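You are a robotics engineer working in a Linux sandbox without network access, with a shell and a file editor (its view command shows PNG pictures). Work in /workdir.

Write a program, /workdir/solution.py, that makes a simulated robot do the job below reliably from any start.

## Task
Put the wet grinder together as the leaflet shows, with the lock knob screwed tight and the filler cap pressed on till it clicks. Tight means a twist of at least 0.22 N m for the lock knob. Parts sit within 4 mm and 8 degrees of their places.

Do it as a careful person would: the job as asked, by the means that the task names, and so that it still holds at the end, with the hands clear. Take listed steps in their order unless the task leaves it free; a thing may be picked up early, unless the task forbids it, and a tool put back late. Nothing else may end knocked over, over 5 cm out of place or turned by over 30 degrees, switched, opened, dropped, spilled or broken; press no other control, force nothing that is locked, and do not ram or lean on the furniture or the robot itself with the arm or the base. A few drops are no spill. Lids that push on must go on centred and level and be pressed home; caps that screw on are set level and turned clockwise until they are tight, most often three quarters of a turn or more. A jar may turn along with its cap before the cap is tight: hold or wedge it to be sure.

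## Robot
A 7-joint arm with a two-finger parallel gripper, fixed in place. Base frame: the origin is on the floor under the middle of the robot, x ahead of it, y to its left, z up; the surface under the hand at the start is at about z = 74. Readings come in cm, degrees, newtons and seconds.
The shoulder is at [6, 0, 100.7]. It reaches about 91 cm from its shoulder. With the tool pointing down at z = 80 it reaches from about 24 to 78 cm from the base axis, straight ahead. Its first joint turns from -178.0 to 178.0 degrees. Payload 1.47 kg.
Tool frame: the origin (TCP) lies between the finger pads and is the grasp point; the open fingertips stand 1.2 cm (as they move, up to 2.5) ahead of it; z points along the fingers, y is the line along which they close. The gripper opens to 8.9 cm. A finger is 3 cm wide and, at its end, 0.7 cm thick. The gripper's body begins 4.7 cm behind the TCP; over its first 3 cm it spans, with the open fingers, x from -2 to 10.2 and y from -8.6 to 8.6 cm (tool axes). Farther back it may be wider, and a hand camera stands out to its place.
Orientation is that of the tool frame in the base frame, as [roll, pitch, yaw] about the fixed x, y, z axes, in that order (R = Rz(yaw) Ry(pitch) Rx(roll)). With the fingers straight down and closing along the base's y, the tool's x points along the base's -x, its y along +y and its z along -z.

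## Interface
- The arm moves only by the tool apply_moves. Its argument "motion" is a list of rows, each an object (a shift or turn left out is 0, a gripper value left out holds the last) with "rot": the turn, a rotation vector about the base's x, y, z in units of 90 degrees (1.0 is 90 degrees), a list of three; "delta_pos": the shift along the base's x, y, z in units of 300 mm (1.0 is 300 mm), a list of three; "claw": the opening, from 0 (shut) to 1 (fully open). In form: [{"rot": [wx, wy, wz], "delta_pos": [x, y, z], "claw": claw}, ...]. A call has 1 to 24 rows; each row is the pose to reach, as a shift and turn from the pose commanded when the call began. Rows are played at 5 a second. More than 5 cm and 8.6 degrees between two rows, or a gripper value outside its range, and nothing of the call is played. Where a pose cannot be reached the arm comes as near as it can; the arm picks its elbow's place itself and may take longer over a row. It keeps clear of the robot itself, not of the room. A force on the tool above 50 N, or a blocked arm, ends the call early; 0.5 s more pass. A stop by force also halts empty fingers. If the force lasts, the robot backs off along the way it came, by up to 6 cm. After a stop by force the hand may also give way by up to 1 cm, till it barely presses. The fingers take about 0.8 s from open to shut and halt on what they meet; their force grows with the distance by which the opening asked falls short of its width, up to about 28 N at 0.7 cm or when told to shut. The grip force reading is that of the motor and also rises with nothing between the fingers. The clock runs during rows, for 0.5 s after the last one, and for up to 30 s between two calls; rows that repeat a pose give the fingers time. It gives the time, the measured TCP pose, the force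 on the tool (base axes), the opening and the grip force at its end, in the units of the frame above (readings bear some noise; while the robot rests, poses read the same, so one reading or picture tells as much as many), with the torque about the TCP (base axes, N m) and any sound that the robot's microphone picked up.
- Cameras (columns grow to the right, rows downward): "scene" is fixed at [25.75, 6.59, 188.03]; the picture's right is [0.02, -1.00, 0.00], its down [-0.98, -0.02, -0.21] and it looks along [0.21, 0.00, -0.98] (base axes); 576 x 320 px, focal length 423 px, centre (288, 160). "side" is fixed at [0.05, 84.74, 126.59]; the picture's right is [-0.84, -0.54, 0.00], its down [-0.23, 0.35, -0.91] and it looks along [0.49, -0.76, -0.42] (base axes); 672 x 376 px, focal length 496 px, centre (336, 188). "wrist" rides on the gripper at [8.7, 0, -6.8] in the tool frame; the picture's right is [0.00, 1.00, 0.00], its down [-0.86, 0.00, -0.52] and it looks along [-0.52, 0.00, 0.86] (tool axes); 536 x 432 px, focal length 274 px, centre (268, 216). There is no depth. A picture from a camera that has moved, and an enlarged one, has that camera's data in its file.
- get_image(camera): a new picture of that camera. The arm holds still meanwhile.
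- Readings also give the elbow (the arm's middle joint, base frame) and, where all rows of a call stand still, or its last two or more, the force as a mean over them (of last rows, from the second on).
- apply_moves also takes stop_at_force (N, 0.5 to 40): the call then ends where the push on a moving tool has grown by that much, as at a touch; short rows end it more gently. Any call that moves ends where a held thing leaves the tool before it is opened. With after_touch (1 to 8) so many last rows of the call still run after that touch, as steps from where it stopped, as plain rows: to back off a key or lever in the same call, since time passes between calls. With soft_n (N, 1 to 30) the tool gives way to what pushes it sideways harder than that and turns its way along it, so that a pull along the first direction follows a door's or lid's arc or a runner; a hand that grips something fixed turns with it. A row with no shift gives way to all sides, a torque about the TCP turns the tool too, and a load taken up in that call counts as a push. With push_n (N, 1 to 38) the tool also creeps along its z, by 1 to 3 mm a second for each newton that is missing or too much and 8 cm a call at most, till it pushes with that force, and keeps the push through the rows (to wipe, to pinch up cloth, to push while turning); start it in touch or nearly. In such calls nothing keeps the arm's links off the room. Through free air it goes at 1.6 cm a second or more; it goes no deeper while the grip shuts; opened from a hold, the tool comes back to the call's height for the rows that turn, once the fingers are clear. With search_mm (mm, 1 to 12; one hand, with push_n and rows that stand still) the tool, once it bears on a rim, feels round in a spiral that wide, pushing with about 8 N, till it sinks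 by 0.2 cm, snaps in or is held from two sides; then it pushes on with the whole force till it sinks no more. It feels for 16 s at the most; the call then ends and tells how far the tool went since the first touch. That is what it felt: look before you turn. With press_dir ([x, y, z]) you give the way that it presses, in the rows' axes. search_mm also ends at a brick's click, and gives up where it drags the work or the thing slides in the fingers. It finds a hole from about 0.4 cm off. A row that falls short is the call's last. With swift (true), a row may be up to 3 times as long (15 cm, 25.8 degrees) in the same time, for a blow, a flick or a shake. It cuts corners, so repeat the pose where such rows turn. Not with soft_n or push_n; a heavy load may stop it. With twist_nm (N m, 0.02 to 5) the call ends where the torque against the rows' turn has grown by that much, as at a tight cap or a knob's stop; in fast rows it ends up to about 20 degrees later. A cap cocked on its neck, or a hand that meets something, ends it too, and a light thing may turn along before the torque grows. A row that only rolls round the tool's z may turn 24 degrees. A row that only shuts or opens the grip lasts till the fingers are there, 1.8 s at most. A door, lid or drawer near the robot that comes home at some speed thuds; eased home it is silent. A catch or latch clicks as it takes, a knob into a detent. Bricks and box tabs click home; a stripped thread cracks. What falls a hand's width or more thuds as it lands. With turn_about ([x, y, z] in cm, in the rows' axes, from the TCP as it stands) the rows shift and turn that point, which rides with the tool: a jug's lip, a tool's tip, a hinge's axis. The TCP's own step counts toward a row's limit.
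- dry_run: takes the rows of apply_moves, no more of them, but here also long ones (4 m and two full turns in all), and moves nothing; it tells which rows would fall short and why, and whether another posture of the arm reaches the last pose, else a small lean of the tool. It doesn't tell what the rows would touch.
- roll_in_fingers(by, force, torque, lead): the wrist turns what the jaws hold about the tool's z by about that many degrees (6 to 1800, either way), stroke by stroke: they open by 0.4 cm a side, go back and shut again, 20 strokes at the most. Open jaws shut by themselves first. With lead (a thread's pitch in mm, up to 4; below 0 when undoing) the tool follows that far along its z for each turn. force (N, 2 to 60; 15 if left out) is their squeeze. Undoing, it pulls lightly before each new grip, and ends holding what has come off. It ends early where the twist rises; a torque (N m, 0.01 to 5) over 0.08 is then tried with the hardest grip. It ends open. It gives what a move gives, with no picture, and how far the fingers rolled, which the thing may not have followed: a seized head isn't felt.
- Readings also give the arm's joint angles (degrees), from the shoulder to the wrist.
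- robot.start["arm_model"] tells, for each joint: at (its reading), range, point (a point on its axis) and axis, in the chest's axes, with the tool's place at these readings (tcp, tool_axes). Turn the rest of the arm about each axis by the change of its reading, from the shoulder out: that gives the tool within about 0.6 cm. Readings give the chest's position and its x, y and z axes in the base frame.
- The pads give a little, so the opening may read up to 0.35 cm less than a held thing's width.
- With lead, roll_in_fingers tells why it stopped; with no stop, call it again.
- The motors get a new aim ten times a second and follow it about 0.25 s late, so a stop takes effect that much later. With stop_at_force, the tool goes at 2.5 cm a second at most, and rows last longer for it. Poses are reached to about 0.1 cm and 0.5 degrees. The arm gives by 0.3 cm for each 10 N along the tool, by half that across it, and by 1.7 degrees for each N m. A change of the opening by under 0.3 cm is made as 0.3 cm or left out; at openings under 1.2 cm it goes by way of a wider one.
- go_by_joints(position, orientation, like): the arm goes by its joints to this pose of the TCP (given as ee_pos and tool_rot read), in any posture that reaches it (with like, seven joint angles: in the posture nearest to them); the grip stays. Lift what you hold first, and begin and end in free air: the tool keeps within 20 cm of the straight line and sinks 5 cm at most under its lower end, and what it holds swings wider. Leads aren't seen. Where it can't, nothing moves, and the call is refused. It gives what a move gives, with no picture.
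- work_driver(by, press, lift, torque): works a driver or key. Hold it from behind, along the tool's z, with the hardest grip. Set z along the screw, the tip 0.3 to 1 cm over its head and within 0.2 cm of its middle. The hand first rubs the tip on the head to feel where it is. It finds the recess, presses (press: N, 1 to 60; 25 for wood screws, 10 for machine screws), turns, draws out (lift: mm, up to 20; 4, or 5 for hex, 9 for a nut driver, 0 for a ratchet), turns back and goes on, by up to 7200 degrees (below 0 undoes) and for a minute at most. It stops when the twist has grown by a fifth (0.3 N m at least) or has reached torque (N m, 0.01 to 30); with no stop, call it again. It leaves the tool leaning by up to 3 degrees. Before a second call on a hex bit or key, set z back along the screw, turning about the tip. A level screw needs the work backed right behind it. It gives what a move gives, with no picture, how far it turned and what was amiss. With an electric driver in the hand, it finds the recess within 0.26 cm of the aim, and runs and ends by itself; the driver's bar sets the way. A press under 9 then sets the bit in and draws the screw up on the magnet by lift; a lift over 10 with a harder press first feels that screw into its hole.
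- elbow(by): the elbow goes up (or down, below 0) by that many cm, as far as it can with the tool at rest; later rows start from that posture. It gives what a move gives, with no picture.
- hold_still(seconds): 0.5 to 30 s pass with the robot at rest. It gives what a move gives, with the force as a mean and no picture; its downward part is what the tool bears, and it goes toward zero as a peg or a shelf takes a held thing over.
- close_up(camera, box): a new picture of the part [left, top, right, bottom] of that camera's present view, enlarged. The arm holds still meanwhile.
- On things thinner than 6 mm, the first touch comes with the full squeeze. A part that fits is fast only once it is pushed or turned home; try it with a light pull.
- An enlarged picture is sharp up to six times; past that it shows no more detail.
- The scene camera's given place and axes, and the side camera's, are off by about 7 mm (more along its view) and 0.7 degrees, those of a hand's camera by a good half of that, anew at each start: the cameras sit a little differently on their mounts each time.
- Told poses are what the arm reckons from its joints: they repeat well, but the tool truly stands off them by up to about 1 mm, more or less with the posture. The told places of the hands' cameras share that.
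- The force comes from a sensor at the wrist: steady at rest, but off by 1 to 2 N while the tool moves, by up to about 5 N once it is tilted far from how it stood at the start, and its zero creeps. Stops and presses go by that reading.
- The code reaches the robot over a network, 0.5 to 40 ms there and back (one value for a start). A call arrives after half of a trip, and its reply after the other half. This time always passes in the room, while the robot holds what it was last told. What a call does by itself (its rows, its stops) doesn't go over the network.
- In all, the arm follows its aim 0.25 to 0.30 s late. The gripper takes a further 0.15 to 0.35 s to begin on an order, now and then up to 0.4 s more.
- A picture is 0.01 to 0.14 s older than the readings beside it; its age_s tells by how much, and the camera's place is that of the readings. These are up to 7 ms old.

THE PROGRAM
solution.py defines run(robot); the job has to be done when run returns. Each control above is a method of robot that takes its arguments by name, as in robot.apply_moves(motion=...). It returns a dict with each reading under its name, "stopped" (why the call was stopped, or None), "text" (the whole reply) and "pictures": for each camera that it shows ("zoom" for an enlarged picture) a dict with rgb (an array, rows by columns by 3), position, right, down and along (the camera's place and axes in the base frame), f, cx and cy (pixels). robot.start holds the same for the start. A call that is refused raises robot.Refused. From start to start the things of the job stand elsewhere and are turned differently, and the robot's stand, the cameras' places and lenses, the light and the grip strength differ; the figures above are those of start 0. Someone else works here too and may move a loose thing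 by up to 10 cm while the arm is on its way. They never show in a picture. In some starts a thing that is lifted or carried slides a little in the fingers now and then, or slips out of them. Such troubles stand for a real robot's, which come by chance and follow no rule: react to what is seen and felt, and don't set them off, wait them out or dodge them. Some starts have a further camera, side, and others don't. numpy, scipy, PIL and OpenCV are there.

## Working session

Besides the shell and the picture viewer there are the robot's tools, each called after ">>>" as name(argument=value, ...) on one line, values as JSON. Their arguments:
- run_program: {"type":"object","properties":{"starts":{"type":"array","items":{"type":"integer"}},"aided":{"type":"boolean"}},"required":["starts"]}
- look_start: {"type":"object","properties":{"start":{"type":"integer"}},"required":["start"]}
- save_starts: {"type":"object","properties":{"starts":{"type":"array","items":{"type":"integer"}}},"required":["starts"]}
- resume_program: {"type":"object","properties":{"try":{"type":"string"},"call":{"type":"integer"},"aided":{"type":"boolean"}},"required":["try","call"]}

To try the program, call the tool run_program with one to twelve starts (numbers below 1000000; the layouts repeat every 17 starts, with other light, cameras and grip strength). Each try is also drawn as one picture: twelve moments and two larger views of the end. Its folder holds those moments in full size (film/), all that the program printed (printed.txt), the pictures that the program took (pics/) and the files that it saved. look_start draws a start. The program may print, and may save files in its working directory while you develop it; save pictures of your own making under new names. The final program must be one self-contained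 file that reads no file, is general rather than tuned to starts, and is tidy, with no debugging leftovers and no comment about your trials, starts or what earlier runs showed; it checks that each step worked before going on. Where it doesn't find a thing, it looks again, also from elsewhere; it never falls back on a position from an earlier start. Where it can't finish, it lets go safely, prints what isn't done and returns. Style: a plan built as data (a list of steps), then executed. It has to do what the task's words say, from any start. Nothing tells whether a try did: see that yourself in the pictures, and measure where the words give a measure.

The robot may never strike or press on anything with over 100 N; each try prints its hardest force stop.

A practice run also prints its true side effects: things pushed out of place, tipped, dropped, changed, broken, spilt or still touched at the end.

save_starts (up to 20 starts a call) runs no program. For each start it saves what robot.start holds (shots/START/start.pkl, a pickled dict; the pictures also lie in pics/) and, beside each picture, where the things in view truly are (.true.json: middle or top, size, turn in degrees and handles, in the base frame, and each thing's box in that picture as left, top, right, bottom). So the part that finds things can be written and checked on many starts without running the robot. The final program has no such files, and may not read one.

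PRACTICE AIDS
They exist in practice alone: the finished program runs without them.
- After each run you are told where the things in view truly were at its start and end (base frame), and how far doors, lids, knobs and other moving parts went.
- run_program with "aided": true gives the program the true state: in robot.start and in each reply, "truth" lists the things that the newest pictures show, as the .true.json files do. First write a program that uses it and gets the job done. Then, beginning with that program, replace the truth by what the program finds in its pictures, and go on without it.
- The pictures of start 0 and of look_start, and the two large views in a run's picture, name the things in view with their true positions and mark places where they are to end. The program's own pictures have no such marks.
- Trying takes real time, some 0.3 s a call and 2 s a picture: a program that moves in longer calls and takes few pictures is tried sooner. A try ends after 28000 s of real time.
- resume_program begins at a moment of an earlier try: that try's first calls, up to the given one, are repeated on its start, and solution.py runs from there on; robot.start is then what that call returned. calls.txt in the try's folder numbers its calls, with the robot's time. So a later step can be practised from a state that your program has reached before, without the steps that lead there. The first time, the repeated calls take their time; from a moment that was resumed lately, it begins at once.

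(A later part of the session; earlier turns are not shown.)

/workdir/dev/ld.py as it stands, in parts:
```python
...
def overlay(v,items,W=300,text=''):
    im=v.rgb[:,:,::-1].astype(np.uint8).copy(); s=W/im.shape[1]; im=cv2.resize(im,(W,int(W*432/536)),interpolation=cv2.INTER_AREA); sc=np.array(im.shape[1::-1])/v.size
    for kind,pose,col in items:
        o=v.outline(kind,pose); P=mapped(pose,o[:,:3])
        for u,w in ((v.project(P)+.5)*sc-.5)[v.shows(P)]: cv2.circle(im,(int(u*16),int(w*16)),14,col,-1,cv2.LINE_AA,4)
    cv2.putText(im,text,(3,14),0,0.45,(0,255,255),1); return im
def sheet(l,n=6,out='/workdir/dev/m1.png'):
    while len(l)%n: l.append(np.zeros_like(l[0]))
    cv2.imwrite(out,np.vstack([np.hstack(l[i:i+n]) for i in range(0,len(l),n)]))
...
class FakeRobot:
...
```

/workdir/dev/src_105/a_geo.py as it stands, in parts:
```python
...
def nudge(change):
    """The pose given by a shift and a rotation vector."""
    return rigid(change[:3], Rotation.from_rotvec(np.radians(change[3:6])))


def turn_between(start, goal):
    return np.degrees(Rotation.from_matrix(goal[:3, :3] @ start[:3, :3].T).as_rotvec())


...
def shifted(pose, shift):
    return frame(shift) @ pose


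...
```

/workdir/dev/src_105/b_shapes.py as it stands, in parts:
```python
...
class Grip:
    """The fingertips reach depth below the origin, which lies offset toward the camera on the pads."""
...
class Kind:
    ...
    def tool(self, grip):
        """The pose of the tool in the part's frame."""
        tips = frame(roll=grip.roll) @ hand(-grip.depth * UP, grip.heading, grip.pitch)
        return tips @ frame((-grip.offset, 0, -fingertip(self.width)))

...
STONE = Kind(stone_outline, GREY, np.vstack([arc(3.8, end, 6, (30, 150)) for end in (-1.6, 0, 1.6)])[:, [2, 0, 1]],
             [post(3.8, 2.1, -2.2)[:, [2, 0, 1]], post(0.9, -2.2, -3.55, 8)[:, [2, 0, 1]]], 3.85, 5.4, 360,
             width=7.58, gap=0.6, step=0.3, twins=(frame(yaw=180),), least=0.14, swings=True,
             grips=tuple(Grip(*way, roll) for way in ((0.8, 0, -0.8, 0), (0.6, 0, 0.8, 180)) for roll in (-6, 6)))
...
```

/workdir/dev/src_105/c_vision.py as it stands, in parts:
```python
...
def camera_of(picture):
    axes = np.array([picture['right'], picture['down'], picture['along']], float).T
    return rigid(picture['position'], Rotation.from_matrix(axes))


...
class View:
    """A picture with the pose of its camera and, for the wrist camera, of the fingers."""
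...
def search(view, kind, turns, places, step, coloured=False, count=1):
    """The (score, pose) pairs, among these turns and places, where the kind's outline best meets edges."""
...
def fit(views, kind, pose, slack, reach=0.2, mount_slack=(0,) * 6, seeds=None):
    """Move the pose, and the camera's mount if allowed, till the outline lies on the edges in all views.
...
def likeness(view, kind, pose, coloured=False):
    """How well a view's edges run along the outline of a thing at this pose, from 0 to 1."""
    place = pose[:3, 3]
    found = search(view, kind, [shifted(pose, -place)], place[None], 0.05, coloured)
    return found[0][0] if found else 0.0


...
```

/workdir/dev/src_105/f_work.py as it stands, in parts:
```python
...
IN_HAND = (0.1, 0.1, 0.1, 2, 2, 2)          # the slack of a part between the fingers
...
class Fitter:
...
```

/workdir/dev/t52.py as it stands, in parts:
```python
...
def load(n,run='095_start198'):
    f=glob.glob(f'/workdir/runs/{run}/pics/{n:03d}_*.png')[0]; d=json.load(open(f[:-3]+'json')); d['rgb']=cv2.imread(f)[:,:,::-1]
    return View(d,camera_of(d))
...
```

>>> run_program(starts=[212,213,214,215,216,217,218,219,220,221,222,223])

```text
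start 212: the program ran to its end; ended at 865 s after 500 calls; force stops 0; side effects: none; picture: runs/105_start212/film.png
truly, at the start (base frame, cm): wet grinder middle [32.6, 41.1, 85.6], turned -41.0 degrees; drive ring middle [56.0, 35.6, 75.0], turned -48.0 degrees; grinder drum middle [9.0, 54.2, 79.4], turned -38.0 degrees; nylon washer middle [63.6, 27.0, 75.4], turned -48.0 degrees; roller holder middle [50.3, 28.5, 77.3], turned -48.0 degrees; roller stone middle [38.3, 19.3, 78.2], turned -48.0 degrees; batter wiper middle [43.8, 23.7, 77.7], turned -138.0 degrees; roller stone middle [44.5, 12.4, 78.2], turned -48.0 degrees; batter wiper middle [49.1, 17.7, 77.7], turned -138.0 degrees; pressure plate middle [56.8, 21.9, 75.2], turned -48.0 degrees; steel spring middle [59.8, 30.5, 75.3], turned -48.0 degrees; drum lid middle [25.0, 75.0, 77.9], turned -51.0 degrees; lock knob middle [61.9, 40.2, 75.5], turned -48.0 degrees; filler cap middle [68.0, 32.9, 75.1], turned -48.0 degrees; teal tray middle [52.9, 25.5, 76.7], turned -48.0 degrees
truly, at the end (base frame, cm): wet grinder middle [32.6, 41.1, 85.6], turned -41.0 degrees; drive ring middle [29.4, 37.5, 82.1], turned 78.0 degrees; grinder drum middle [29.4, 37.4, 88.1], turned -48.0 degrees; roller holder middle [29.4, 37.4, 89.4], turned -42.0 degrees; roller stone middle [25.5, 40.7, 88.3], turned 141.0 degrees; batter wiper middle [33.4, 41.9, 88.1], turned -42.0 degrees; roller stone middle [33.3, 34.1, 88.3], turned -38.0 degrees; batter wiper middle [25.4, 32.9, 88.1], turned 138.0 degrees; pressure plate middle [29.4, 37.4, 93.2], turned -10.0 degrees; steel spring middle [29.4, 37.4, 94.9], turned -9.0 degrees; drum lid middle [29.3, 37.4, 96.6], turned -69.0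 degrees; lock knob middle [29.4, 37.4, 97.0], turned -102.0 degrees; filler cap middle [29.3, 37.4, 100.2], turned 132.0 degrees

start 213: the program ran to its end; ended at 919 s after 526 calls; force stops 0; side effects: none; picture: runs/105_start213/film.png
truly, at the start (base frame, cm): wet grinder middle [53.2, 6.3, 85.6], turned -89.0 degrees; drive ring middle [63.5, -14.0, 75.0], turned -91.0 degrees; grinder drum middle [44.5, 32.0, 79.4], turned -91.0 degrees; nylon washer middle [63.4, -25.5, 75.4], turned -91.0 degrees; roller holder middle [54.5, -15.3, 77.3], turned -91.0 degrees; roller stone middle [39.5, -14.0, 78.2], turned -91.0 degrees; batter wiper middle [46.5, -14.5, 77.7], turned 179.0 degrees; roller stone middle [39.4, -23.3, 78.2], turned -91.0 degrees; batter wiper middle [46.4, -22.5, 77.7], turned 179.0 degrees; pressure plate middle [54.9, -24.5, 75.2], turned -91.0 degrees; steel spring middle [62.9, -20.2, 75.3], turned -91.0 degrees; drum lid middle [69.0, 31.6, 77.9], turned -82.0 degrees; lock knob middle [71.0, -14.6, 75.5], turned -91.0 degrees; filler cap middle [70.6, -24.0, 75.1], turned -91.0 degrees; teal tray middle [54.4, -19.3, 76.7], turned -91.0 degrees
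truly, at the end (base frame, cm): wet grinder middle [53.2, 6.3, 85.6], turned -89.0 degrees; grinder drum middle [48.3, 6.2, 88.1], turned -138.0 degrees; nylon washer middle [48.3, 6.2, 91.3], turned -98.0 degrees; roller holder middle [48.3, 6.2, 89.4], turned -91.0 degrees; roller stone middle [48.4, 1.1, 88.3], turned -87.0 degrees; batter wiper middle [54.3, 6.0, 88.1], turned -91.0 degrees; roller stone middle [48.2, 11.2, 88.3], turned 93.0 degrees; batter wiper middle [42.3, 6.3, 88.1], turned 89.0 degrees; pressure plate middle [48.3, 6.2, 93.2], turned -65.0 degrees; steel spring middle [48.3, 6.2, 94.9], turned -63.0 degrees; drum lid middle [48.4, 6.2, 96.6], turned -98.0 degrees; lock knob middle [48.3, 6.2, 97.0], turned -152.0 degrees; filler cap middle [48.4, 6.2, 100.1], turned 73.0 degrees

start 214: the program ran to its end; ended at 888 s after 510 calls; force stops 0; side effects: none; picture: runs/105_start214/film.png
truly, at the start (base frame, cm): wet grinder middle [39.2, -29.9, 85.6], turned -135.0 degrees; drive ring middle [31.8, -50.9, 75.0], turned -135.0 degrees; grinder drum middle [51.5, -5.4, 79.4], turned -132.0 degrees; nylon washer middle [23.7, -59.0, 75.4], turned -135.0 degrees; roller holder middle [24.4, -45.6, 77.3], turned -135.0 degrees; roller stone middle [14.6, -34.2, 78.2], turned -135.0 degrees; batter wiper middle [19.3, -39.4, 77.7], turned 135.0 degrees; roller stone middle [8.0, -40.8, 78.2], turned -135.0 degrees; batter wiper middle [13.6, -45.1, 77.7], turned 135.0 degrees; pressure plate middle [18.2, -52.5, 75.2], turned -135.0 degrees; steel spring middle [27.0, -55.0, 75.3], turned -135.0 degrees; drum lid middle [70.4, -22.4, 77.9], turned -144.0 degrees; lock knob middle [36.8, -56.6, 75.5],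 turned -135.0 degrees; filler cap middle [29.8, -63.1, 75.1], turned -135.0 degrees
truly, at the end (base frame, cm): wet grinder middle [39.2, -29.9, 85.6], turned -135.0 degrees; drive ring middle [35.7, -26.5, 82.1], turned -26.0 degrees; grinder drum middle [35.7, -26.5, 88.1], turned -168.0 degrees; roller holder middle [35.7, -26.4, 89.4], turned -136.0 degrees; roller stone middle [32.2, -30.0, 88.3], turned -133.0 degrees; batter wiper middle [39.9, -30.7, 88.1], turned -136.0 degrees; roller stone middle [39.3, -22.7, 88.3], turned 47.0 degrees; batter wiper middle [31.5, -22.1, 88.1], turned 44.0 degrees; pressure plate middle [35.7, -26.4, 93.2], turned -100.0 degrees; steel spring middle [35.7, -26.4, 94.9], turned -112.0 degrees; drum lid middle [35.8, -26.4, 96.6], turned -166.0 degrees; lock knob middle [35.7, -26.4, 97.0], turned 166.0 degrees; filler cap middle [35.8, -26.4, 100.1], turned -101.0 degrees
place filler cap: it is not where it was

start 215: the program ran to its end; ended at 776 s after 344 calls; force stops 0; side effects: none; picture: runs/105_start215/film.png
truly, at the start (base frame, cm): wet grinder middle [48.4, -29.7, 85.6], turned -134.0 degrees; drive ring middle [37.8, -51.6, 75.0], turned -136.0 degrees; grinder drum middle [58.0, -4.9, 79.4], turned -135.0 degrees; nylon washer middle [29.5, -59.6, 75.4], turned -136.0 degrees; roller holder middle [30.5, -46.2, 77.3], turned -136.0 degrees; roller stone middle [20.9, -34.6, 78.2], turned -136.0 degrees; batter wiper middle [25.5, -39.9, 77.7], turned 134.0 degrees; roller stone middle [14.2, -41.1, 78.2], turned -136.0 degrees; batter wiper middle [19.7, -45.5, 77.7], turned 134.0 degrees; pressure plate middle [24.2, -52.9, 75.2], turned -136.0 degrees; steel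 spring middle [32.9, -55.7, 75.3], turned -136.0 degrees; drum lid middle [78.9, -21.3, 77.9], turned -125.0 degrees; lock knob middle [42.7, -57.4, 75.5], turned -136.0 degrees; filler cap middle [35.6, -63.8, 75.1], turned -136.0 degrees; teal tray middle [27.6, -49.0, 76.7], turned -136.0 degrees
truly, at the end (base frame, cm): wet grinder middle [48.4, -29.8, 85.6], turned -134.0 degrees; drive ring middle [44.9, -26.3, 82.1], turned -25.0 degrees; grinder drum middle [44.8, -26.3, 88.1], turned -178.0 degrees; roller holder middle [44.9, -26.3, 89.4], turned -129.0 degrees; roller stone middle [57.5, -1.2, 77.8], turned -1.0 degrees; batter wiper middle [25.5, -39.9, 77.7], turned 134.0 degrees; roller stone middle [14.2, -41.1, 78.2], turned -136.0 degrees; batter wiper middle [19.7, -45.5, 77.7], turned 134.0 degrees; pressure plate middle [24.2, -52.9, 75.2], turned -136.0 degrees; steel spring middle [32.9, -55.7, 75.3], turned -136.0 degrees; drum lid middle [78.9, -21.3, 77.9], turned -125.0 degrees; lock knob middle [42.7, -57.4, 75.5], turned -136.0 degrees; filler cap middle [35.6, -63.8, 75.1], turned -136.0 degrees
place first stone: it slipped out of the fingers
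place first stone: it does not go on
Giving up: the part in the hand cannot be put down.  Not done: place first stone, place second stone, place first wiper, place second wiper, place pressure plate, place spring, place lock knob, tighten lock knob, place lid, place filler cap, press filler cap

start 216: the program ran to its end; ended at 876 s after 504 calls; force stops 0; side effects: none; picture: runs/105_start216/film.png
truly, at the start (base frame, cm): wet grinder middle [51.3, 10.8, 85.6], turned -86.0 degrees; drive ring middle [59.9, -9.1, 75.0], turned -88.0 degrees; grinder drum middle [40.2, 39.6, 79.4], turned -87.0 degrees; nylon washer middle [60.2, -20.6, 75.4], turned -88.0 degrees; roller holder middle [50.9, -10.9, 77.3], turned -88.0 degrees; roller stone middle [35.9, -10.2, 78.2], turned -88.0 degrees; batter wiper middle [42.9, -10.3, 77.7], turned -178.0 degrees; roller stone middle [36.1, -19.5, 78.2], turned -88.0 degrees; batter wiper middle [43.1, -18.3, 77.7], turned -178.0 degrees; pressure plate middle [51.7, -20.1, 75.2], turned -88.0 degrees; steel spring middle [59.5, -15.5, 75.3], turned -88.0 degrees; drum lid middle [64.4, 40.3, 77.9], turned -87.0 degrees; lock knob middle [67.4, -9.4, 75.5], turned -88.0 degrees; filler cap middle [67.3, -19.0, 75.1], turned -88.0 degrees; teal tray middle [51.0, -14.9, 76.7], turned -88.0 degrees
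truly, at the end (base frame, cm): wet grinder middle [51.3, 10.8, 85.6], turned -86.0 degrees; drive ring middle [46.4, 10.4, 82.1], turned 4.0 degrees; grinder drum middle [46.4, 10.4, 88.1], turned -130.0 degrees; nylon washer middle [46.4, 10.4, 91.3], turned -63.0 degrees; roller holder middle [46.3, 10.4, 89.4], turned -89.0 degrees; roller stone middle [46.6, 5.4, 88.3], turned -85.0 degrees; batter wiper middle [52.3, 10.6, 88.1], turned -89.0 degrees; roller stone middle [46.0, 15.5, 88.3], turned 95.0 degrees; batter wiper middle [40.3, 10.3, 88.1], turned 91.0 degrees; pressure plate middle [46.4, 10.4, 93.2], turned -58.0 degrees; steel spring middle [46.4, 10.4, 94.9], turned -58.0 degrees; drum lid middle [46.4, 10.3, 96.6], turned -107.0 degrees; lock knob middle [46.3, 10.4, 97.0], turned -153.0 degrees; filler cap middle [46.4, 10.3, 100.2], turned 71.0 degrees
place spring: it is not where it was

start 217: the program ran to its end; ended at 899 s after 527 calls; force stops 0; side effects: none; picture: runs/105_start217/film.png
truly, at the start (base frame, cm): wet grinder middle [60.4, 2.2, 85.6], turned -87.0 degrees; drive ring middle [68.5, -19.1, 75.0], turned -92.0 degrees; grinder drum middle [49.9, 28.8, 79.4], turned -83.0 degrees; nylon washer middle [68.0, -30.6, 75.4], turned -92.0 degrees; roller holder middle [59.5, -20.3, 77.3], turned -92.0 degrees; roller stone middle [44.5, -18.5, 78.2], turned -92.0 degrees; batter wiper middle [51.5, -19.2, 77.7], turned 178.0 degrees; roller stone middle [44.1, -27.8, 78.2], turned -92.0 degrees; batter wiper middle [51.2, -27.2, 77.7], turned 178.0 degrees; pressure plate middle [59.6, -29.5, 75.2], turned -92.0 degrees; steel spring middle [67.8, -25.4, 75.3], turned -92.0 degrees; drum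 lid middle [74.6, 28.1, 77.9], turned -92.0 degrees; lock knob middle [76.0, -19.9, 75.5], turned -92.0 degrees; filler cap middle [75.3, -29.4, 75.1], turned -92.0 degrees
truly, at the end (base frame, cm): wet grinder middle [60.4, 2.2, 85.6], turned -87.0 degrees; grinder drum middle [55.4, 2.0, 88.1], turned -106.0 degrees; roller holder middle [55.5, 2.0, 89.4], turned -89.0 degrees; roller stone middle [55.2, 7.1, 88.3], turned 95.0 degrees; batter wiper middle [61.5, 2.1, 88.1], turned -89.0 degrees; roller stone middle [55.7, -3.1, 88.3], turned -85.0 degrees; batter wiper middle [49.5, 1.9, 88.1], turned 91.0 degrees; pressure plate middle [55.5, 2.0, 93.2], turned -69.0 degrees; steel spring middle [55.5, 2.0, 94.9], turned -70.0 degrees; drum lid middle [55.4, 2.0, 96.6], turned -113.0 degrees; lock knob middle [55.4, 2.0, 97.0], turned 150.0 degrees; filler cap middle [55.4, 2.0, 100.2], turned -11.0 degrees

start 218: the program ran to its end; ended at 944 s after 530 calls; force stops 0; side effects: none; picture: runs/105_start218/film.png
truly, at the start (base frame, cm): wet grinder middle [29.4, 45.5, 85.6], turned -43.0 degrees; drive ring middle [51.2, 37.9, 75.0], turned -44.0 degrees; grinder drum middle [6.1, 57.0, 79.4], turned -41.0 degrees; nylon washer middle [59.5, 30.0, 75.4], turned -44.0 degrees; roller holder middle [46.1, 30.4, 77.3], turned -44.0 degrees; roller stone middle [34.9, 20.3, 78.2], turned -44.0 degrees; batter wiper middle [40.0, 25.2, 77.7], turned -134.0 degrees; roller stone middle [41.6, 13.9, 78.2], turned -44.0 degrees; batter wiper middle [45.7, 19.6, 77.7], turned -134.0 degrees; pressure plate middle [53.0, 24.4, 75.2], turned -44.0 degrees; steel spring middle [55.4, 33.2, 75.3], turned -44.0 degrees; drum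 lid middle [21.4, 78.1, 77.9], turned -45.0 degrees; lock knob middle [56.7, 43.0, 75.5], turned -44.0 degrees; filler cap middle [63.4, 36.2, 75.1], turned -44.0 degrees; teal tray middle [48.9, 27.6, 76.7], turned -44.0 degrees
truly, at the end (base frame, cm): wet grinder middle [29.3, 45.5, 85.6], turned -43.0 degrees; drive ring middle [26.0, 41.8, 82.1], turned 72.0 degrees; grinder drum middle [25.9, 41.8, 88.1], turned 1.0 degrees; nylon washer middle [26.0, 41.8, 91.3], turned -11.0 degrees; roller holder middle [26.0, 41.9, 89.4], turned -45.0 degrees; roller stone middle [29.8, 38.4, 88.3], turned -40.0 degrees; batter wiper middle [30.1, 46.1, 88.1], turned -45.0 degrees; roller stone middle [22.3, 45.3, 88.3], turned 138.0 degrees; batter wiper middle [21.8, 37.6, 88.1], turned 135.0 degrees; pressure plate middle [26.0, 41.9, 93.2], turned -6.0 degrees; steel spring middle [25.9, 41.8, 94.9], turned -18.0 degrees; drum lid middle [26.0, 42.0, 96.6], turned -58.0 degrees; lock knob middle [26.0, 41.8, 97.0], turned -96.0 degrees; filler cap middle [26.0, 42.0, 100.1], turned 129.0 degrees
place drum: it slipped out of the fingers

start 219: the program ran to its end; ended at 862 s after 498 calls; force stops 0; side effects: none; picture: runs/105_start219/film.png
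truly, at the start (base frame, cm): wet grinder middle [50.0, 8.4, 85.6], turned -92.0 degrees; drive ring middle [59.5, -13.8, 75.0], turned -89.0 degrees; grinder drum middle [39.5, 33.7, 79.4], turned -92.0 degrees; nylon washer middle [59.7, -25.3, 75.4], turned -89.0 degrees; roller holder middle [50.5, -15.4, 77.3], turned -89.0 degrees; roller stone middle [35.5, -14.5, 78.2], turned -89.0 degrees; batter wiper middle [42.5, -14.8, 77.7], turned -179.0 degrees; roller stone middle [35.7, -23.8, 78.2], turned -89.0 degrees; batter wiper middle [42.6, -22.8, 77.7], turned -179.0 degrees; pressure plate middle [51.2, -24.6, 75.2], turned -89.0 degrees; steel spring middle [59.1, -20.1, 75.3], turned -89.0 degrees; drum lid middle [65.9, 35.1, 77.9], turned -76.0 degrees; lock knob middle [67.0, -14.2, 75.5], turned -89.0 degrees; filler cap middle [66.9, -23.7, 75.1], turned -89.0 degrees; teal tray middle [50.6, -19.4, 76.7], turned -89.0 degrees
truly, at the end (base frame, cm): wet grinder middle [50.0, 8.4, 85.6], turned -92.0 degrees; grinder drum middle [45.2, 8.5, 88.1], turned -134.0 degrees; roller holder middle [45.1, 8.5, 89.4], turned -94.0 degrees; roller stone middle [45.0, 3.4, 88.3], turned -90.0 degrees; batter wiper middle [51.1, 8.1, 88.1], turned -94.0 degrees; roller stone middle [45.3, 13.6, 88.3], turned 90.0 degrees; batter wiper middle [39.1, 8.9, 88.1], turned 86.0 degrees; pressure plate middle [45.1, 8.5, 93.2], turned -63.0 degrees; steel spring middle [45.1, 8.5, 94.9], turned -64.0 degrees; drum lid middle [45.1, 8.5, 96.6], turned -95.0 degrees; lock knob middle [45.1, 8.5, 97.0], turned -169.0 degrees; filler cap middle [45.1, 8.5, 100.1], turned 82.0 degrees

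start 220: the program ran to its end; ended at 1274 s after 674 calls; force stops 0; side effects: none; picture: runs/105_start220/film.png
truly, at the start (base frame, cm): wet grinder middle [42.3, 36.4, 85.6], turned -48.0 degrees; drive ring middle [61.5, 28.3, 75.0], turned -45.0 degrees; grinder drum middle [17.4, 45.6, 79.4], turned -44.0 degrees; nylon washer middle [69.7, 20.2, 75.4], turned -45.0 degrees; roller holder middle [56.2, 20.9, 77.3], turned -45.0 degrees; roller stone middle [44.8, 11.0, 78.2], turned -45.0 degrees; batter wiper middle [50.0, 15.8, 77.7], turned -135.0 degrees; roller stone middle [51.4, 4.5, 78.2], turned -45.0 degrees; batter wiper middle [55.7, 10.1, 77.7], turned -135.0 degrees; pressure plate middle [63.1, 14.7, 75.2], turned -45.0 degrees; steel spring middle [65.6, 23.5, 75.3], turned -45.0 degrees; drum lid middle [33.1, 69.0, 77.9], turned -23.0 degrees; lock knob middle [67.2, 33.2, 75.5], turned -45.0 degrees; filler cap middle [73.7, 26.3, 75.1], turned -45.0 degrees
truly, at the end (base frame, cm): wet grinder middle [42.3, 36.4, 85.6], turned -48.0 degrees; grinder drum middle [38.7, 33.1, 88.1], turned -72.0 degrees; roller holder middle [38.6, 33.1, 89.4], turned -49.0 degrees; roller stone middle [42.2, 29.3, 88.3], turned -46.0 degrees; batter wiper middle [43.1, 37.1, 88.1], turned -49.0 degrees; roller stone middle [35.2, 36.8, 88.3], turned 135.0 degrees; batter wiper middle [34.2, 29.1, 88.1], turned 131.0 degrees; pressure plate middle [38.6, 33.1, 93.2], turned -13.0 degrees; steel spring middle [38.7, 33.1, 94.9], turned -24.0 degrees; drum lid middle [38.7, 33.2, 96.6], turned -41.0 degrees; lock knob middle [38.6, 33.1, 97.0], turned -111.0 degrees; filler cap middle [38.7, 33.2, 100.1], turned -51.0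 degrees
survey bench: the spindle could not be measured
survey bench: the spindle could not be measured

start 221: the program ran to its end; ended at 890 s after 503 calls; force stops 0; side effects: none; picture: runs/105_start221/film.png
truly, at the start (base frame, cm): wet grinder middle [49.3, 10.5, 85.6], turned -87.0 degrees; drive ring middle [60.3, -9.6, 75.0], turned -91.0 degrees; grinder drum middle [39.8, 37.6, 79.4], turned -88.0 degrees; nylon washer middle [60.2, -21.1, 75.4], turned -91.0 degrees; roller holder middle [51.3, -10.9, 77.3], turned -91.0 degrees; roller stone middle [36.3, -9.6, 78.2], turned -91.0 degrees; batter wiper middle [43.3, -10.1, 77.7], turned 179.0 degrees; roller stone middle [36.2, -18.9, 78.2], turned -91.0 degrees; batter wiper middle [43.2, -18.1, 77.7], turned 179.0 degrees; pressure plate middle [51.7, -20.1, 75.2], turned -91.0 degrees; steel spring middle [59.7, -15.9, 75.3], turned -91.0 degrees; drum lid middle [63.5, 37.2, 77.9], turned -94.0 degrees; lock knob middle [67.8, -10.2, 75.5], turned -91.0 degrees; filler cap middle [67.4, -19.7, 75.1], turned -91.0 degrees; teal tray middle [51.3, -14.9, 76.7], turned -91.0 degrees
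truly, at the end (base frame, cm): wet grinder middle [49.3, 10.5, 85.6], turned -87.0 degrees; drive ring middle [44.4, 10.3, 82.1], turned 2.0 degrees; grinder drum middle [44.4, 10.3, 88.1], turned -130.0 degrees; roller holder middle [44.4, 10.2, 89.4], turned -89.0 degrees; roller stone middle [44.7, 5.1, 88.3], turned -84.0 degrees; batter wiper middle [50.3, 10.4, 88.1], turned -89.0 degrees; roller stone middle [44.0, 15.4, 88.3], turned 96.0 degrees; batter wiper middle [38.4, 10.1, 88.1], turned 91.0 degrees; pressure plate middle [44.4, 10.3, 93.2], turned -57.0 degrees; steel spring middle [44.3, 10.2, 94.9], turned -58.0 degrees; drum lid middle [44.4, 10.3, 96.6], turned -115.0 degrees; lock knob middle [44.3, 10.2, 97.0], turned -164.0 degrees; filler cap middle [44.4, 10.3, 100.1], turned 79.0 degrees

start 222: the program ran to its end; ended at 890 s after 502 calls; force stops 0; side effects: none; picture: runs/105_start222/film.png
truly, at the start (base frame, cm): wet grinder middle [45.0, 17.9, 85.6], turned -85.0 degrees; drive ring middle [55.1, -4.4, 75.0], turned -88.0 degrees; grinder drum middle [34.5, 42.5, 79.4], turned -90.0 degrees; nylon washer middle [55.5, -15.9, 75.4], turned -88.0 degrees; roller holder middle [46.2, -6.2, 77.3], turned -88.0 degrees; roller stone middle [31.1, -5.5, 78.2], turned -88.0 degrees; batter wiper middle [38.1, -5.7, 77.7], turned -178.0 degrees; roller stone middle [31.4, -14.8, 78.2], turned -88.0 degrees; batter wiper middle [38.4, -13.7, 77.7], turned -178.0 degrees; pressure plate middle [47.0, -15.4, 75.2], turned -88.0 degrees; steel spring middle [54.8, -10.7, 75.3], turned -88.0 degrees; drum lid middle [59.9, 45.4, 77.9], turned -85.0 degrees; lock knob middle [62.6, -4.6, 75.5], turned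 -88.0 degrees; filler cap middle [62.6, -14.1, 75.1], turned -88.0 degrees; teal tray middle [46.3, -10.2, 76.7], turned -88.0 degrees
truly, at the end (base frame, cm): wet grinder middle [45.0, 17.9, 85.6], turned -85.0 degrees; drive ring middle [40.1, 17.5, 82.1], turned 6.0 degrees; grinder drum middle [40.0, 17.5, 88.1], turned -116.0 degrees; nylon washer middle [40.0, 17.5, 91.3], turned 14.0 degrees; roller holder middle [40.1, 17.6, 89.4], turned -86.0 degrees; roller stone middle [40.6, 12.5, 88.3], turned -83.0 degrees; batter wiper middle [46.1, 18.0, 88.1], turned -86.0 degrees; roller stone middle [39.6, 22.6, 88.3], turned 97.0 degrees; batter wiper middle [34.1, 17.1, 88.1], turned 94.0 degrees; pressure plate middle [40.0, 17.5, 93.2], turned -44.0 degrees; steel spring middle [40.0, 17.5, 94.9], turned -51.0 degrees; drum lid middle [40.1, 17.6, 96.6], turned -99.0 degrees; lock knob middle [40.1, 17.5, 97.0], turned -142.0 degrees; filler cap middle [40.1, 17.6, 100.1], turned 86.0 degrees

start 223: the program ran to its end; ended at 978 s after 568 calls; force stops 0; side effects: none; picture: runs/105_start223/film.png
truly, at the start (base frame, cm): wet grinder middle [36.6, -33.9, 85.6], turned -137.0 degrees; drive ring middle [31.8, -58.0, 75.0], turned -135.0 degrees; grinder drum middle [50.9, -12.0, 79.4], turned -135.0 degrees; nylon washer middle [23.7, -66.1, 75.4], turned -135.0 degrees; roller holder middle [24.4, -52.7, 77.3], turned -135.0 degrees; roller stone middle [14.6, -41.3, 78.2], turned -135.0 degrees; batter wiper middle [19.3, -46.5, 77.7], turned 135.0 degrees; roller stone middle [8.0, -47.9, 78.2], turned -135.0 degrees; batter wiper middle [13.6, -52.1, 77.7], turned 135.0 degrees; pressure plate middle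 [18.2, -59.5, 75.2], turned -135.0 degrees; steel spring middle [27.0, -62.1, 75.3], turned -135.0 degrees; drum lid middle [71.0, -28.5, 77.9], turned -138.0 degrees; lock knob middle [36.8, -63.6, 75.5], turned -135.0 degrees; filler cap middle [29.8, -70.1, 75.1], turned -135.0 degrees; teal tray middle [21.6, -55.5, 76.7], turned -135.0 degrees
truly, at the end (base frame, cm): wet grinder middle [36.6, -33.9, 85.6], turned -137.0 degrees; grinder drum middle [33.2, -30.4, 88.1], turned -170.0 degrees; roller holder middle [33.3, -30.3, 89.4], turned -138.0 degrees; roller stone middle [37.0, -26.7, 88.3], turned 45.0 degrees; batter wiper middle [37.3, -34.7, 88.1], turned -138.0 degrees; roller stone middle [29.6, -33.7, 88.3], turned -136.0 degrees; batter wiper middle [29.3, -25.8, 88.1], turned 42.0 degrees; pressure plate middle [33.3, -30.3, 93.2], turned -107.0 degrees; steel spring middle [33.3, -30.3, 94.9], turned -116.0 degrees; drum lid middle [33.3, -30.4, 96.6], turned -162.0 degrees; filler cap middle [33.3, -30.4, 100.1], turned -146.0 degrees
place drive ring: it slipped out of the fingers
```

View /workdir/runs/105_start215/film.png

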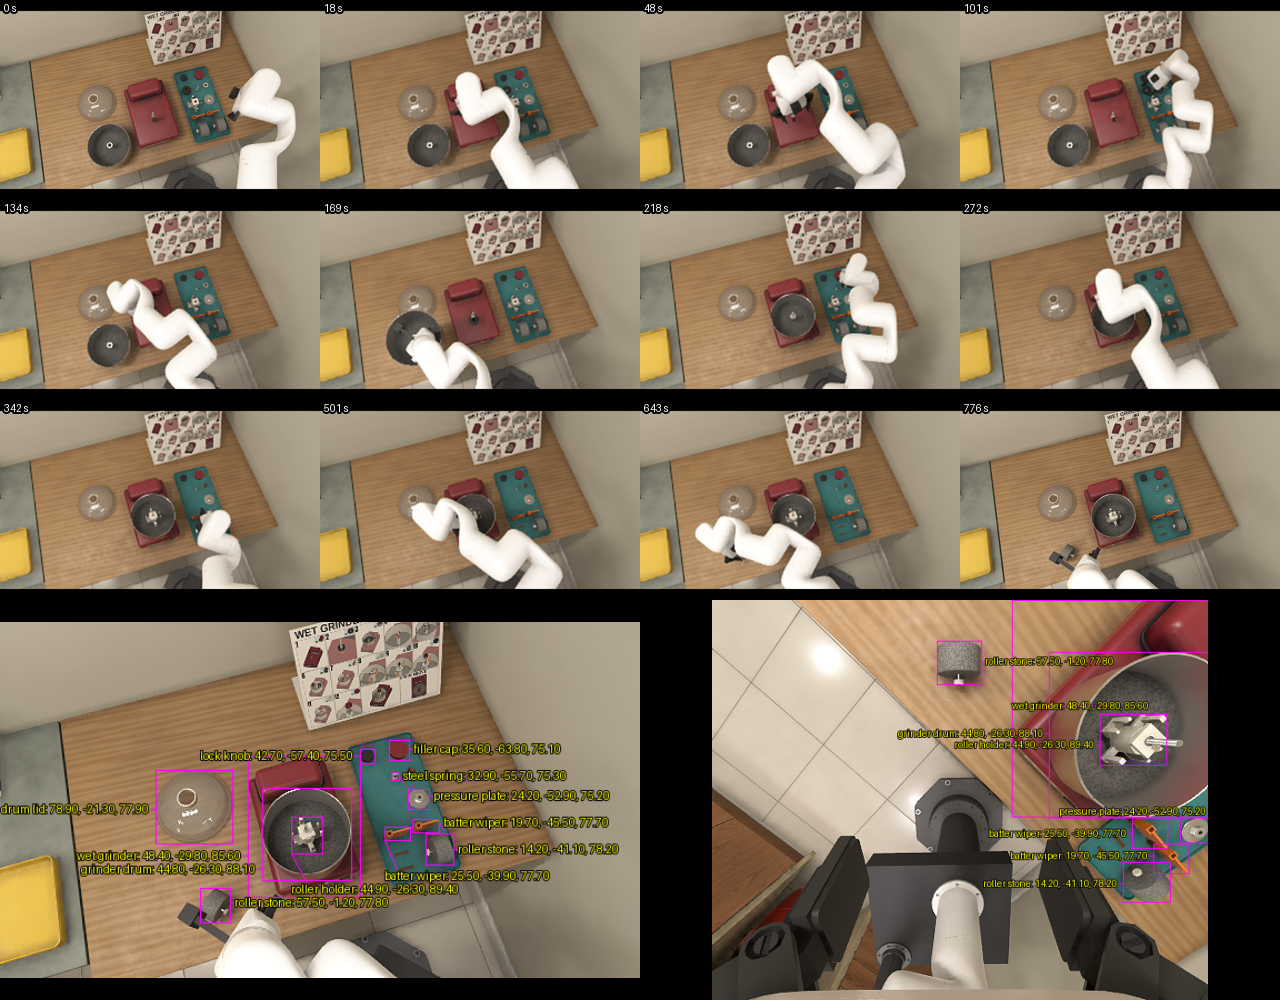

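```bash
cd /workdir/dev; cat mg.py; ls ../runs/105_start215/pics/*.png | xargs -n1 basename | tr '\n' ' '; sed -n 180,345p ../runs/105_start215/calls.txt | awk '{printf "%s:%s:%s ",$1,$2,substr($4,1,3)}'
```

```text
import sys,glob,cv2,numpy as np
def montage(files,labels,out,cols=6,w=230):
    tiles=[]
    for f,l in zip(files,labels):
        im=cv2.imread(f); im=cv2.resize(im,(w,int(w*0.806)),interpolation=cv2.INTER_AREA)
        cv2.putText(im,l,(3,14),0,0.45,(0,255,255),1); tiles.append(im)
    while len(tiles)%cols: tiles.append(0*tiles[0])
    cv2.imwrite(out,np.vstack([np.hstack(tiles[i:i+cols]) for i in range(0,len(tiles),cols)]))
if __name__=='__main__':
    d,a,b,out=sys.argv[1],int(sys.argv[2]),int(sys.argv[3]),sys.argv[4]
    fs=[f for f in sorted(glob.glob(f'/workdir/runs/{d}/pics/*.png')) if a<=int(f.split('/')[-1][:3])<=b]
    montage(fs,[f.split('/')[-1][:-4] for f in fs],out)
000_scene.png 000_side.png 000_wrist.png 001_scene.png 005_zoom.png 007_zoom.png 010_zoom.png 012_zoom.png 015_zoom.png 017_zoom.png 020_zoom.png 024_zoom.png 026_zoom.png 029_zoom.png 033_zoom.png 035_zoom.png 039_zoom.png 042_zoom.png 048_wrist.png 049_zoom.png 054_zoom.png 061_zoom.png 068_zoom.png 070_zoom.png 084_zoom.png 088_wrist.png 089_zoom.png 093_zoom.png 100_zoom.png 104_zoom.png 106_zoom.png 119_zoom.png 124_wrist.png 125_zoom.png 128_zoom.png 135_zoom.png 139_zoom.png 141_zoom.png 152_zoom.png 156_wrist.png 157_zoom.png 160_zoom.png 167_zoom.png 171_zoom.png 173_zoom.png 176_zoom.png 187_zoom.png 191_zoom.png 196_wrist.png 197_zoom.png 201_zoom.png 208_zoom.png 215_wrist.png 216_zoom.png 220_zoom.png 226_zoom.png 229_zoom.png 235_zoom.png 245_wrist.png 246_zoom.png 249_zoom.png 255_zoom.png 261_zoom.png 263_zoom.png 267_zoom.png 273_zoom.png 277_zoom.png 280_zoom.png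 286_zoom.png 288_zoom.png 291_zoom.png 297_zoom.png 301_zoom.png 304_zoom.png 310_zoom.png 312_zoom.png 315_zoom.png 321_zoom.png 324_zoom.png 328_zoom.png 330_zoom.png 332_zoom.png 335_zoom.png 342_zoom.png 345_zoom.png 349_zoom.png 351_zoom.png 353_zoom.png 359_zoom.png 363_zoom.png 366_zoom.png 368_zoom.png 370_zoom.png 376_zoom.png 380_zoom.png 383_zoom.png 180:329.8:app 181:333.2:app 182:336.5:app 183:336.6:get 184:336.7:clo 185:337.9:app 186:342.1:app 187:342.1:clo 188:343.4:app 189:344.4:app 190:345.3:app 191:349.1:app 192:351.0:app 193:351.0:clo 194:353.2:app 195:357.1:app 196:357.1:clo 197:359.1:app 198:363.7:app 199:368.3:app 200:372.1:app 201:372.1:clo 202:374.2:app 203:375.1:app 204:376.1:app 205:377.4:app 206:378.7:app 207:380.7:app 208:382.1:app 209:383.7:app 210:383.7:get 211:383.8:clo 212:384.9:app 213:386.5:app 214:386.5:clo 215:387.8:app 216:388.8:app 217:389.7:app 218:393.5:app 219:395.6:app 220:395.6:clo 221:397.8:app 222:400.9:app 223:404.9:app 224:406.2:app 225:406.2:clo 226:407.9:app 227:407.9:clo 228:409.9:app 229:412.7:app 230:414.7:app 231:414.7:clo 232:416.8:app 233:417.8:app 234:418.7:app 235:421.3:app 236:422.5:app 237:422.5:clo 238:440.4:app 239:441.5:app 240:441.5:clo 241:459.3:app 242:460.6:app 243:460.6:clo 244:463.8:app 245:465.4:app 246:467.0:app 247:468.4:app 248:468.4:clo 249:469.9:app 250:469.9:clo 251:472.8:app 252:474.5:app 253:474.6:clo 254:476.6:app 255:477.6:app 256:478.7:app 257:481.5:app 258:482.6:app 259:482.6:clo 260:500.5:app 261:501.7:app 262:501.7:clo 263:519.6:app 264:520.8:app 265:520.8:clo 266:524.1:app 267:525.7:app 268:527.2:app 269:528.6:app 270:528.6:clo 271:530.1:app 272:530.1:clo 273:533.0:app 274:534.8:app 275:534.8:clo 276:536.8:app 277:537.8:app 278:538.8:app 279:541.4:app 280:542.5:app 281:542.5:clo 282:552.6:app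 283:553.8:app 284:553.8:clo 285:571.8:app 286:572.9:app 287:572.9:clo 288:576.1:app 289:576.1:clo 290:579.3:app 291:579.4:clo 292:590.7:app 293:597.0:app 294:597.0:clo 295:599.2:app 296:600.2:app 297:601.1:app 298:604.7:app 299:605.9:app 300:605.9:clo 301:623.8:app 302:624.8:app 303:624.8:clo 304:642.6:app 305:643.7:app 306:643.7:clo 307:647.4:app 308:647.4:clo 309:649.5:app 310:649.5:clo 311:651.6:app 312:652.6:app 313:653.6:app 314:657.2:app 315:658.3:app 316:658.3:clo 317:676.2:app 318:677.3:app 319:677.3:clo 320:695.1:app 321:696.1:app 322:696.2:clo 323:699.7:app 324:699.8:clo 325:701.7:app 326:701.7:clo 327:703.8:app 328:704.8:app 329:705.8:app 330:709.2:app 331:710.3:app 332:710.3:clo 333:728.2:app 334:729.2:app 335:729.2:clo 336:747.1:app 337:748.2:app 338:748.2:clo 339:751.9:app 340:754.6:app 341:755.8:app 342:757.8:app 343:760.4:app 344:775.9:app 
```

```bash
cd /workdir/dev; python mg.py 105_start215 215 304 m1.png; python - <<'E'
import json,glob
for n in (226,229,235,245,246,249,255,261,263,267,273,277,280,286):
    f=glob.glob('/workdir/runs/105_start215/pics/%03d_*.json'%n)[0]; d=json.load(open(f)); print(n,d['position'],d['along'],d['right'])
E
```

```text
226 [14.53, -39.67, 85.96] [0.4333, 0.296, -0.8513] [-0.6933, 0.7129, -0.105]
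229 [14.45, -39.66, 107.42] [0.4336, 0.2972, -0.8507] [-0.693, 0.7134, -0.104]
235 [66.43, -1.37, 87.89] [-0.5179, 0.0927, -0.8504] [-0.0033, -0.9943, -0.1065]
245 [58.94, -0.36, 96.53] [-0.2241, 0.0018, -0.9745] [-0.0075, -1.0, -0.0001]
246 [58.95, -0.35, 96.53] [-0.2239, 0.0018, -0.9746] [-0.0075, -1.0, -0.0002]
249 [66.54, -0.45, 93.11] [-0.5135, 0.0027, -0.858] [0.0014, -1.0, -0.004]
255 [66.62, -0.5, 85.62] [-0.5194, 0.0043, -0.8546] [-0.007, -1.0, -0.0007]
261 [46.08, -24.84, 108.02] [-0.3469, -0.3833, -0.856] [0.7469, -0.6649, -0.0051]
263 [46.14, -24.85, 112.3] [-0.3477, -0.3825, -0.856] [0.7467, -0.6652, -0.006]
267 [56.26, -13.65, 100.47] [-0.5541, -0.6234, -0.5517] [0.7496, -0.6618, -0.0049]
273 [56.23, -13.54, 96.88] [-0.5549, -0.6249, -0.5492] [0.7496, -0.6619, -0.0042]
277 [56.12, -13.53, 96.79] [-0.5476, -0.63, -0.5508] [0.7575, -0.6528, -0.0063]
280 [56.35, -13.73, 96.8] [-0.5574, -0.6242, -0.5475] [0.7453, -0.6667, 0.0012]
286 [50.7, -19.56, 106.63] [-0.557, -0.6248, -0.5473] [0.7457, -0.6663, 0.0018]
```

View /workdir/dev/m1.png

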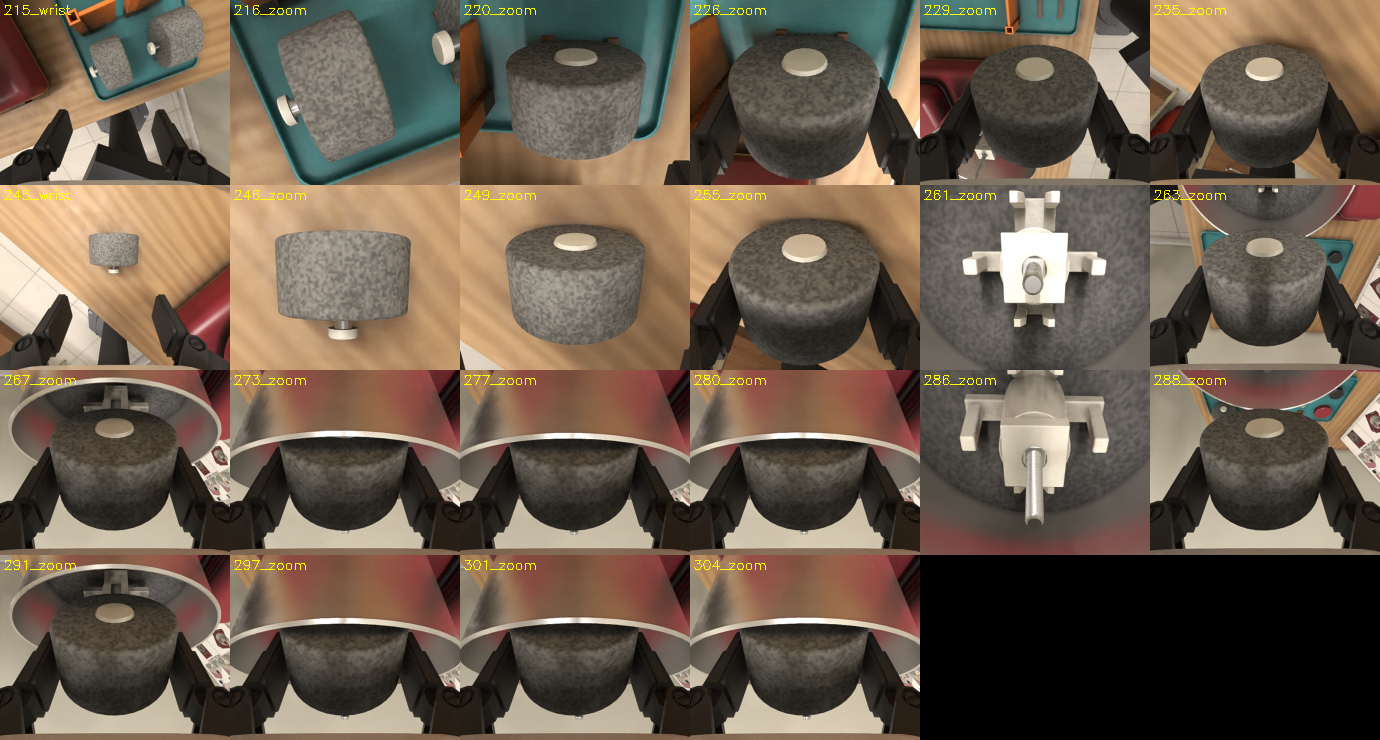

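```bash
cd /workdir/dev; python mg.py 105_start215 305 390 m1.png; cat > t61.py <<'E'
from ld import *
import json
def PV(d,n):
    f=glob.glob('/workdir/runs/%s/pics/%03d_*.json'%(d,n))[0]; p=json.load(open(f)); p['rgb']=cv2.imread(f[:-4]+'png')[:,:,::-1]
    cam=camera_of(p); lens=Fitter(FakeRobot()).arm.lens
    return View(p,cam,cam@inv(lens),7.5)
if __name__=='__main__':
  tiles=[]
  for n in (226,229,235,255,263,267,288,291,332,335,342,345,353,376,380):
    v=PV('105_start215',n); nominal=v.tool@inv(STONE.tool(Grip(0.8,0,-0.8,0,6))); place=nominal[:3,3]; across=v.tool[:3,1]
    best=(0,)
    for a in range(-40,41,4):
        turn=nudge([0,0,0,*a*across])@shifted(nominal,-place)
        pl=(place+np.arange(-1,2.5,0.12)[:,None]*v.tool[:3,2])[:,None]+np.arange(-1.6,1.61,0.12)[:,None]*v.tool[:3,0]
        for s,st in search(v,STONE,[turn],pl.reshape(-1,3),0.12):
            p,q,_=fit([v],STONE,st,(0.2,0.2,0.3,3,3,2),0.15); m=q*likeness(v,STONE,p)
            if m>best[0]: best=(m,q,p)
    p=best[2]; h=inv(v.tool)@p; print(n,'m %.2f q %.2f'%best[:2],'in tool',h[:3,3],'swing',turn_between(inv(v.tool)@nominal,h).round(1),'world',p[:3,3],'axle slope %.1f'%np.degrees(np.arcsin(p[2,0])),'tool z %.2f'%v.tool[2,3])
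    tiles.append(overlay(v,[(STONE,p,(0,255,0))],230,str(n)))
  sheet(tiles,5,'m2.png')
E
python t61.py
```

```text
226 m 0.16 q 0.56 in tool [-1.56  0.01  1.79] swing [ 0.7 28.1 -0.1] world [ 22.4  -33.22  77.39] axle slope -28.1 tool z 79.18
229 m 0.18 q 0.59 in tool [-1.58 -0.03  1.63] swing [ 0.6 32.7 -0.8] world [ 22.36 -33.2   99.03] axle slope -32.6 tool z 100.65
235 m 0.17 q 0.69 in tool [-0.26  0.05  0.13] swing [ 0.1 34.9  0.2] world [57.57 -0.68 80.99] axle slope -34.7 tool z 81.12
255 m 0.12 q 0.48 in tool [-0.52 -0.01  1.99] swing [-0.   4.1 -0.1] world [57.49 -0.45 76.84] axle slope -4.1 tool z 78.83
263 m 0.13 q 0.46 in tool [0.36 0.04 0.95] swing [-0.2 36.5 -0.5] world [ 40.69 -31.01 104.53] axle slope -36.6 tool z 105.48
267 m 0.15 q 0.47 in tool [0.22 0.04 0.99] swing [ 0.  36.2  0.1] world [ 49.09 -21.86  97.  ] axle slope -10.9 tool z 97.99
288 m 0.14 q 0.47 in tool [0.24 0.02 1.  ] swing [ 0.1 36.3  0.5] world [ 43.46 -27.8  104.54] axle slope -10.7 tool z 105.54
291 m 0.14 q 0.46 in tool [0.22 0.04 1.01] swing [ 0.  36.5  0. ] world [ 49.04 -21.91  96.96] axle slope -10.9 tool z 97.97
332 m 0.14 q 0.46 in tool [ 0.46 -0.02  0.91] swing [-0.  36.4 -0.1] world [ 48.99 -21.64 101.3 ] axle slope -11.2 tool z 102.32
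335 m 0.15 q 0.45 in tool [0.39 0.05 0.94] swing [ 0.2 36.4 -0.5] world [59.34 -0.58 83.26] axle slope -10.7 tool z 84.27
342 m 0.15 q 0.43 in tool [0.41 0.03 0.93] swing [-0.1 36.4 -0.3] world [59.41 -0.51 78.83] axle slope -10.8 tool z 79.84
345 m 0.16 q 0.49 in tool [0.64 0.02 0.82] swing [-0.1 35.7 -0.4] world [59.98 -0.73 78.82] axle slope -9.9 tool z 79.84
353 m 0.15 q 0.52 in tool [0.57 0.04 0.84] swing [-0.  35.4 -0. ] world [59.49 -0.55 83.29] axle slope -9.2 tool z 84.30
376 m 0.24 q 0.69 in tool [ 0.06 -0.    1.04] swing [ 0.4 35.8 -0.6] world [58.97 -0.51 78.82] axle slope -10.1 tool z 79.78
380 m 0.15 q 0.43 in tool [-0.05  0.    1.09] swing [-0.1 35.3 -0.2] world [59.12 -0.84 78.8 ] axle slope -9.4 tool z 79.76
```

View /workdir/dev/m1.png

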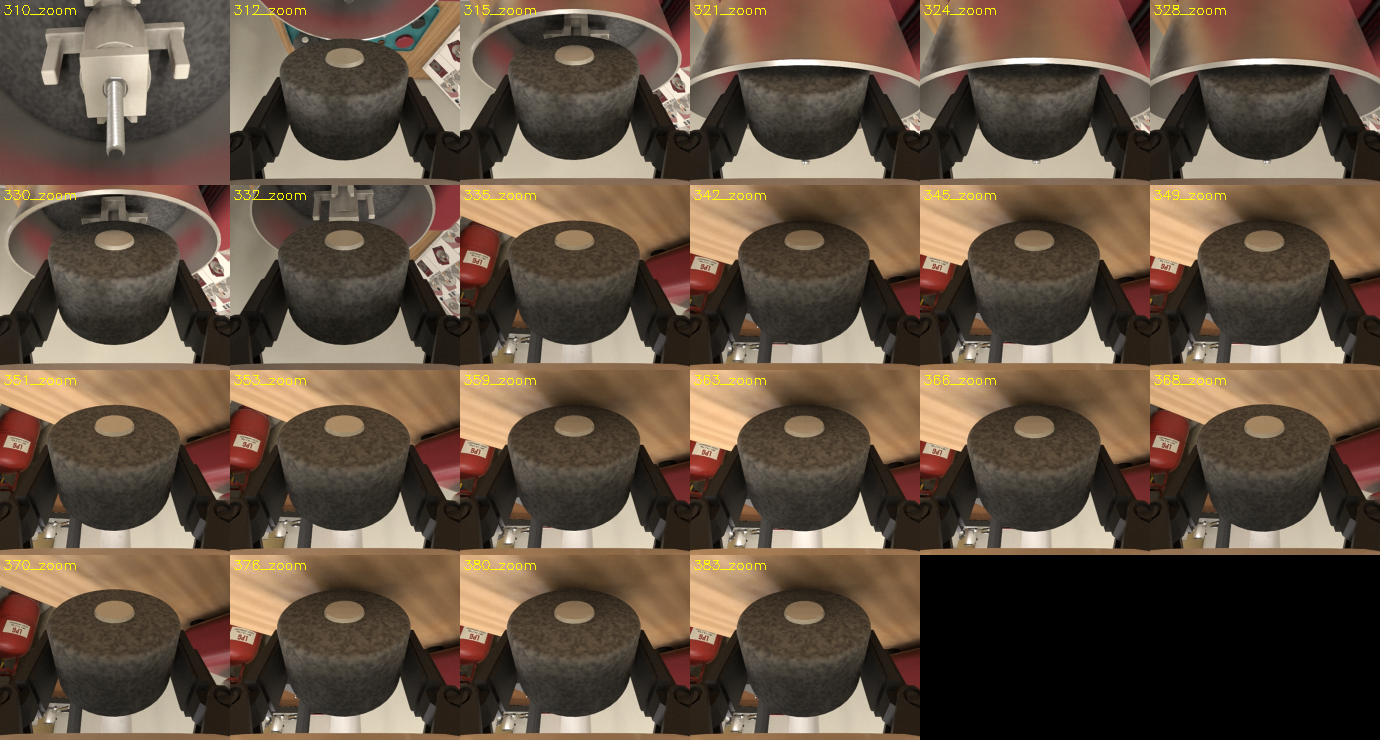

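```bash
cd /workdir/dev; cat > t62.py <<'E'
from t61 import *
tiles=[]
for n in (229,235,255,263,288,335):
    v=PV('105_start215',n); nominal=v.tool@inv(STONE.tool(Grip(0.8,0,-0.8,0,0)))
    p,q,_=fit([v],STONE,nominal,IN_HAND,0.15); print(n,q,likeness(v,STONE,p),(inv(v.tool)@p)[:3,3],turn_between(inv(v.tool)@nominal,inv(v.tool)@p))
    tiles.append(overlay(v,[(STONE,p,(0,255,0))],450,str(n)))
sheet(tiles,3,'m2.png')
E
python t62.py
```

```text
229 0.24444444444444444 0.035728676334417404 [-0.74 -0.01  0.84] [ 0.   -0.11 -0.01]
235 0.2777777777777778 0.05702344023334916 [-0.77 -0.03  0.84] [ 0.   -0.17  0.73]
255 0.27380952380952384 0.04973563868745133 [-0.77 -0.04  0.86] [0.   0.16 0.36]
263 0.28888888888888886 0.04141861172276374 [-0.8   0.02  0.85] [-0.   -0.11 -0.74]
288 0.25555555555555554 0.06734414390222294 [-0.82  0.01  0.84] [-0.   -0.88  0.26]
335 0.26666666666666666 0.02310728372011454 [-0.79  0.01  0.86] [ 0.   -0.68 -0.13]
```

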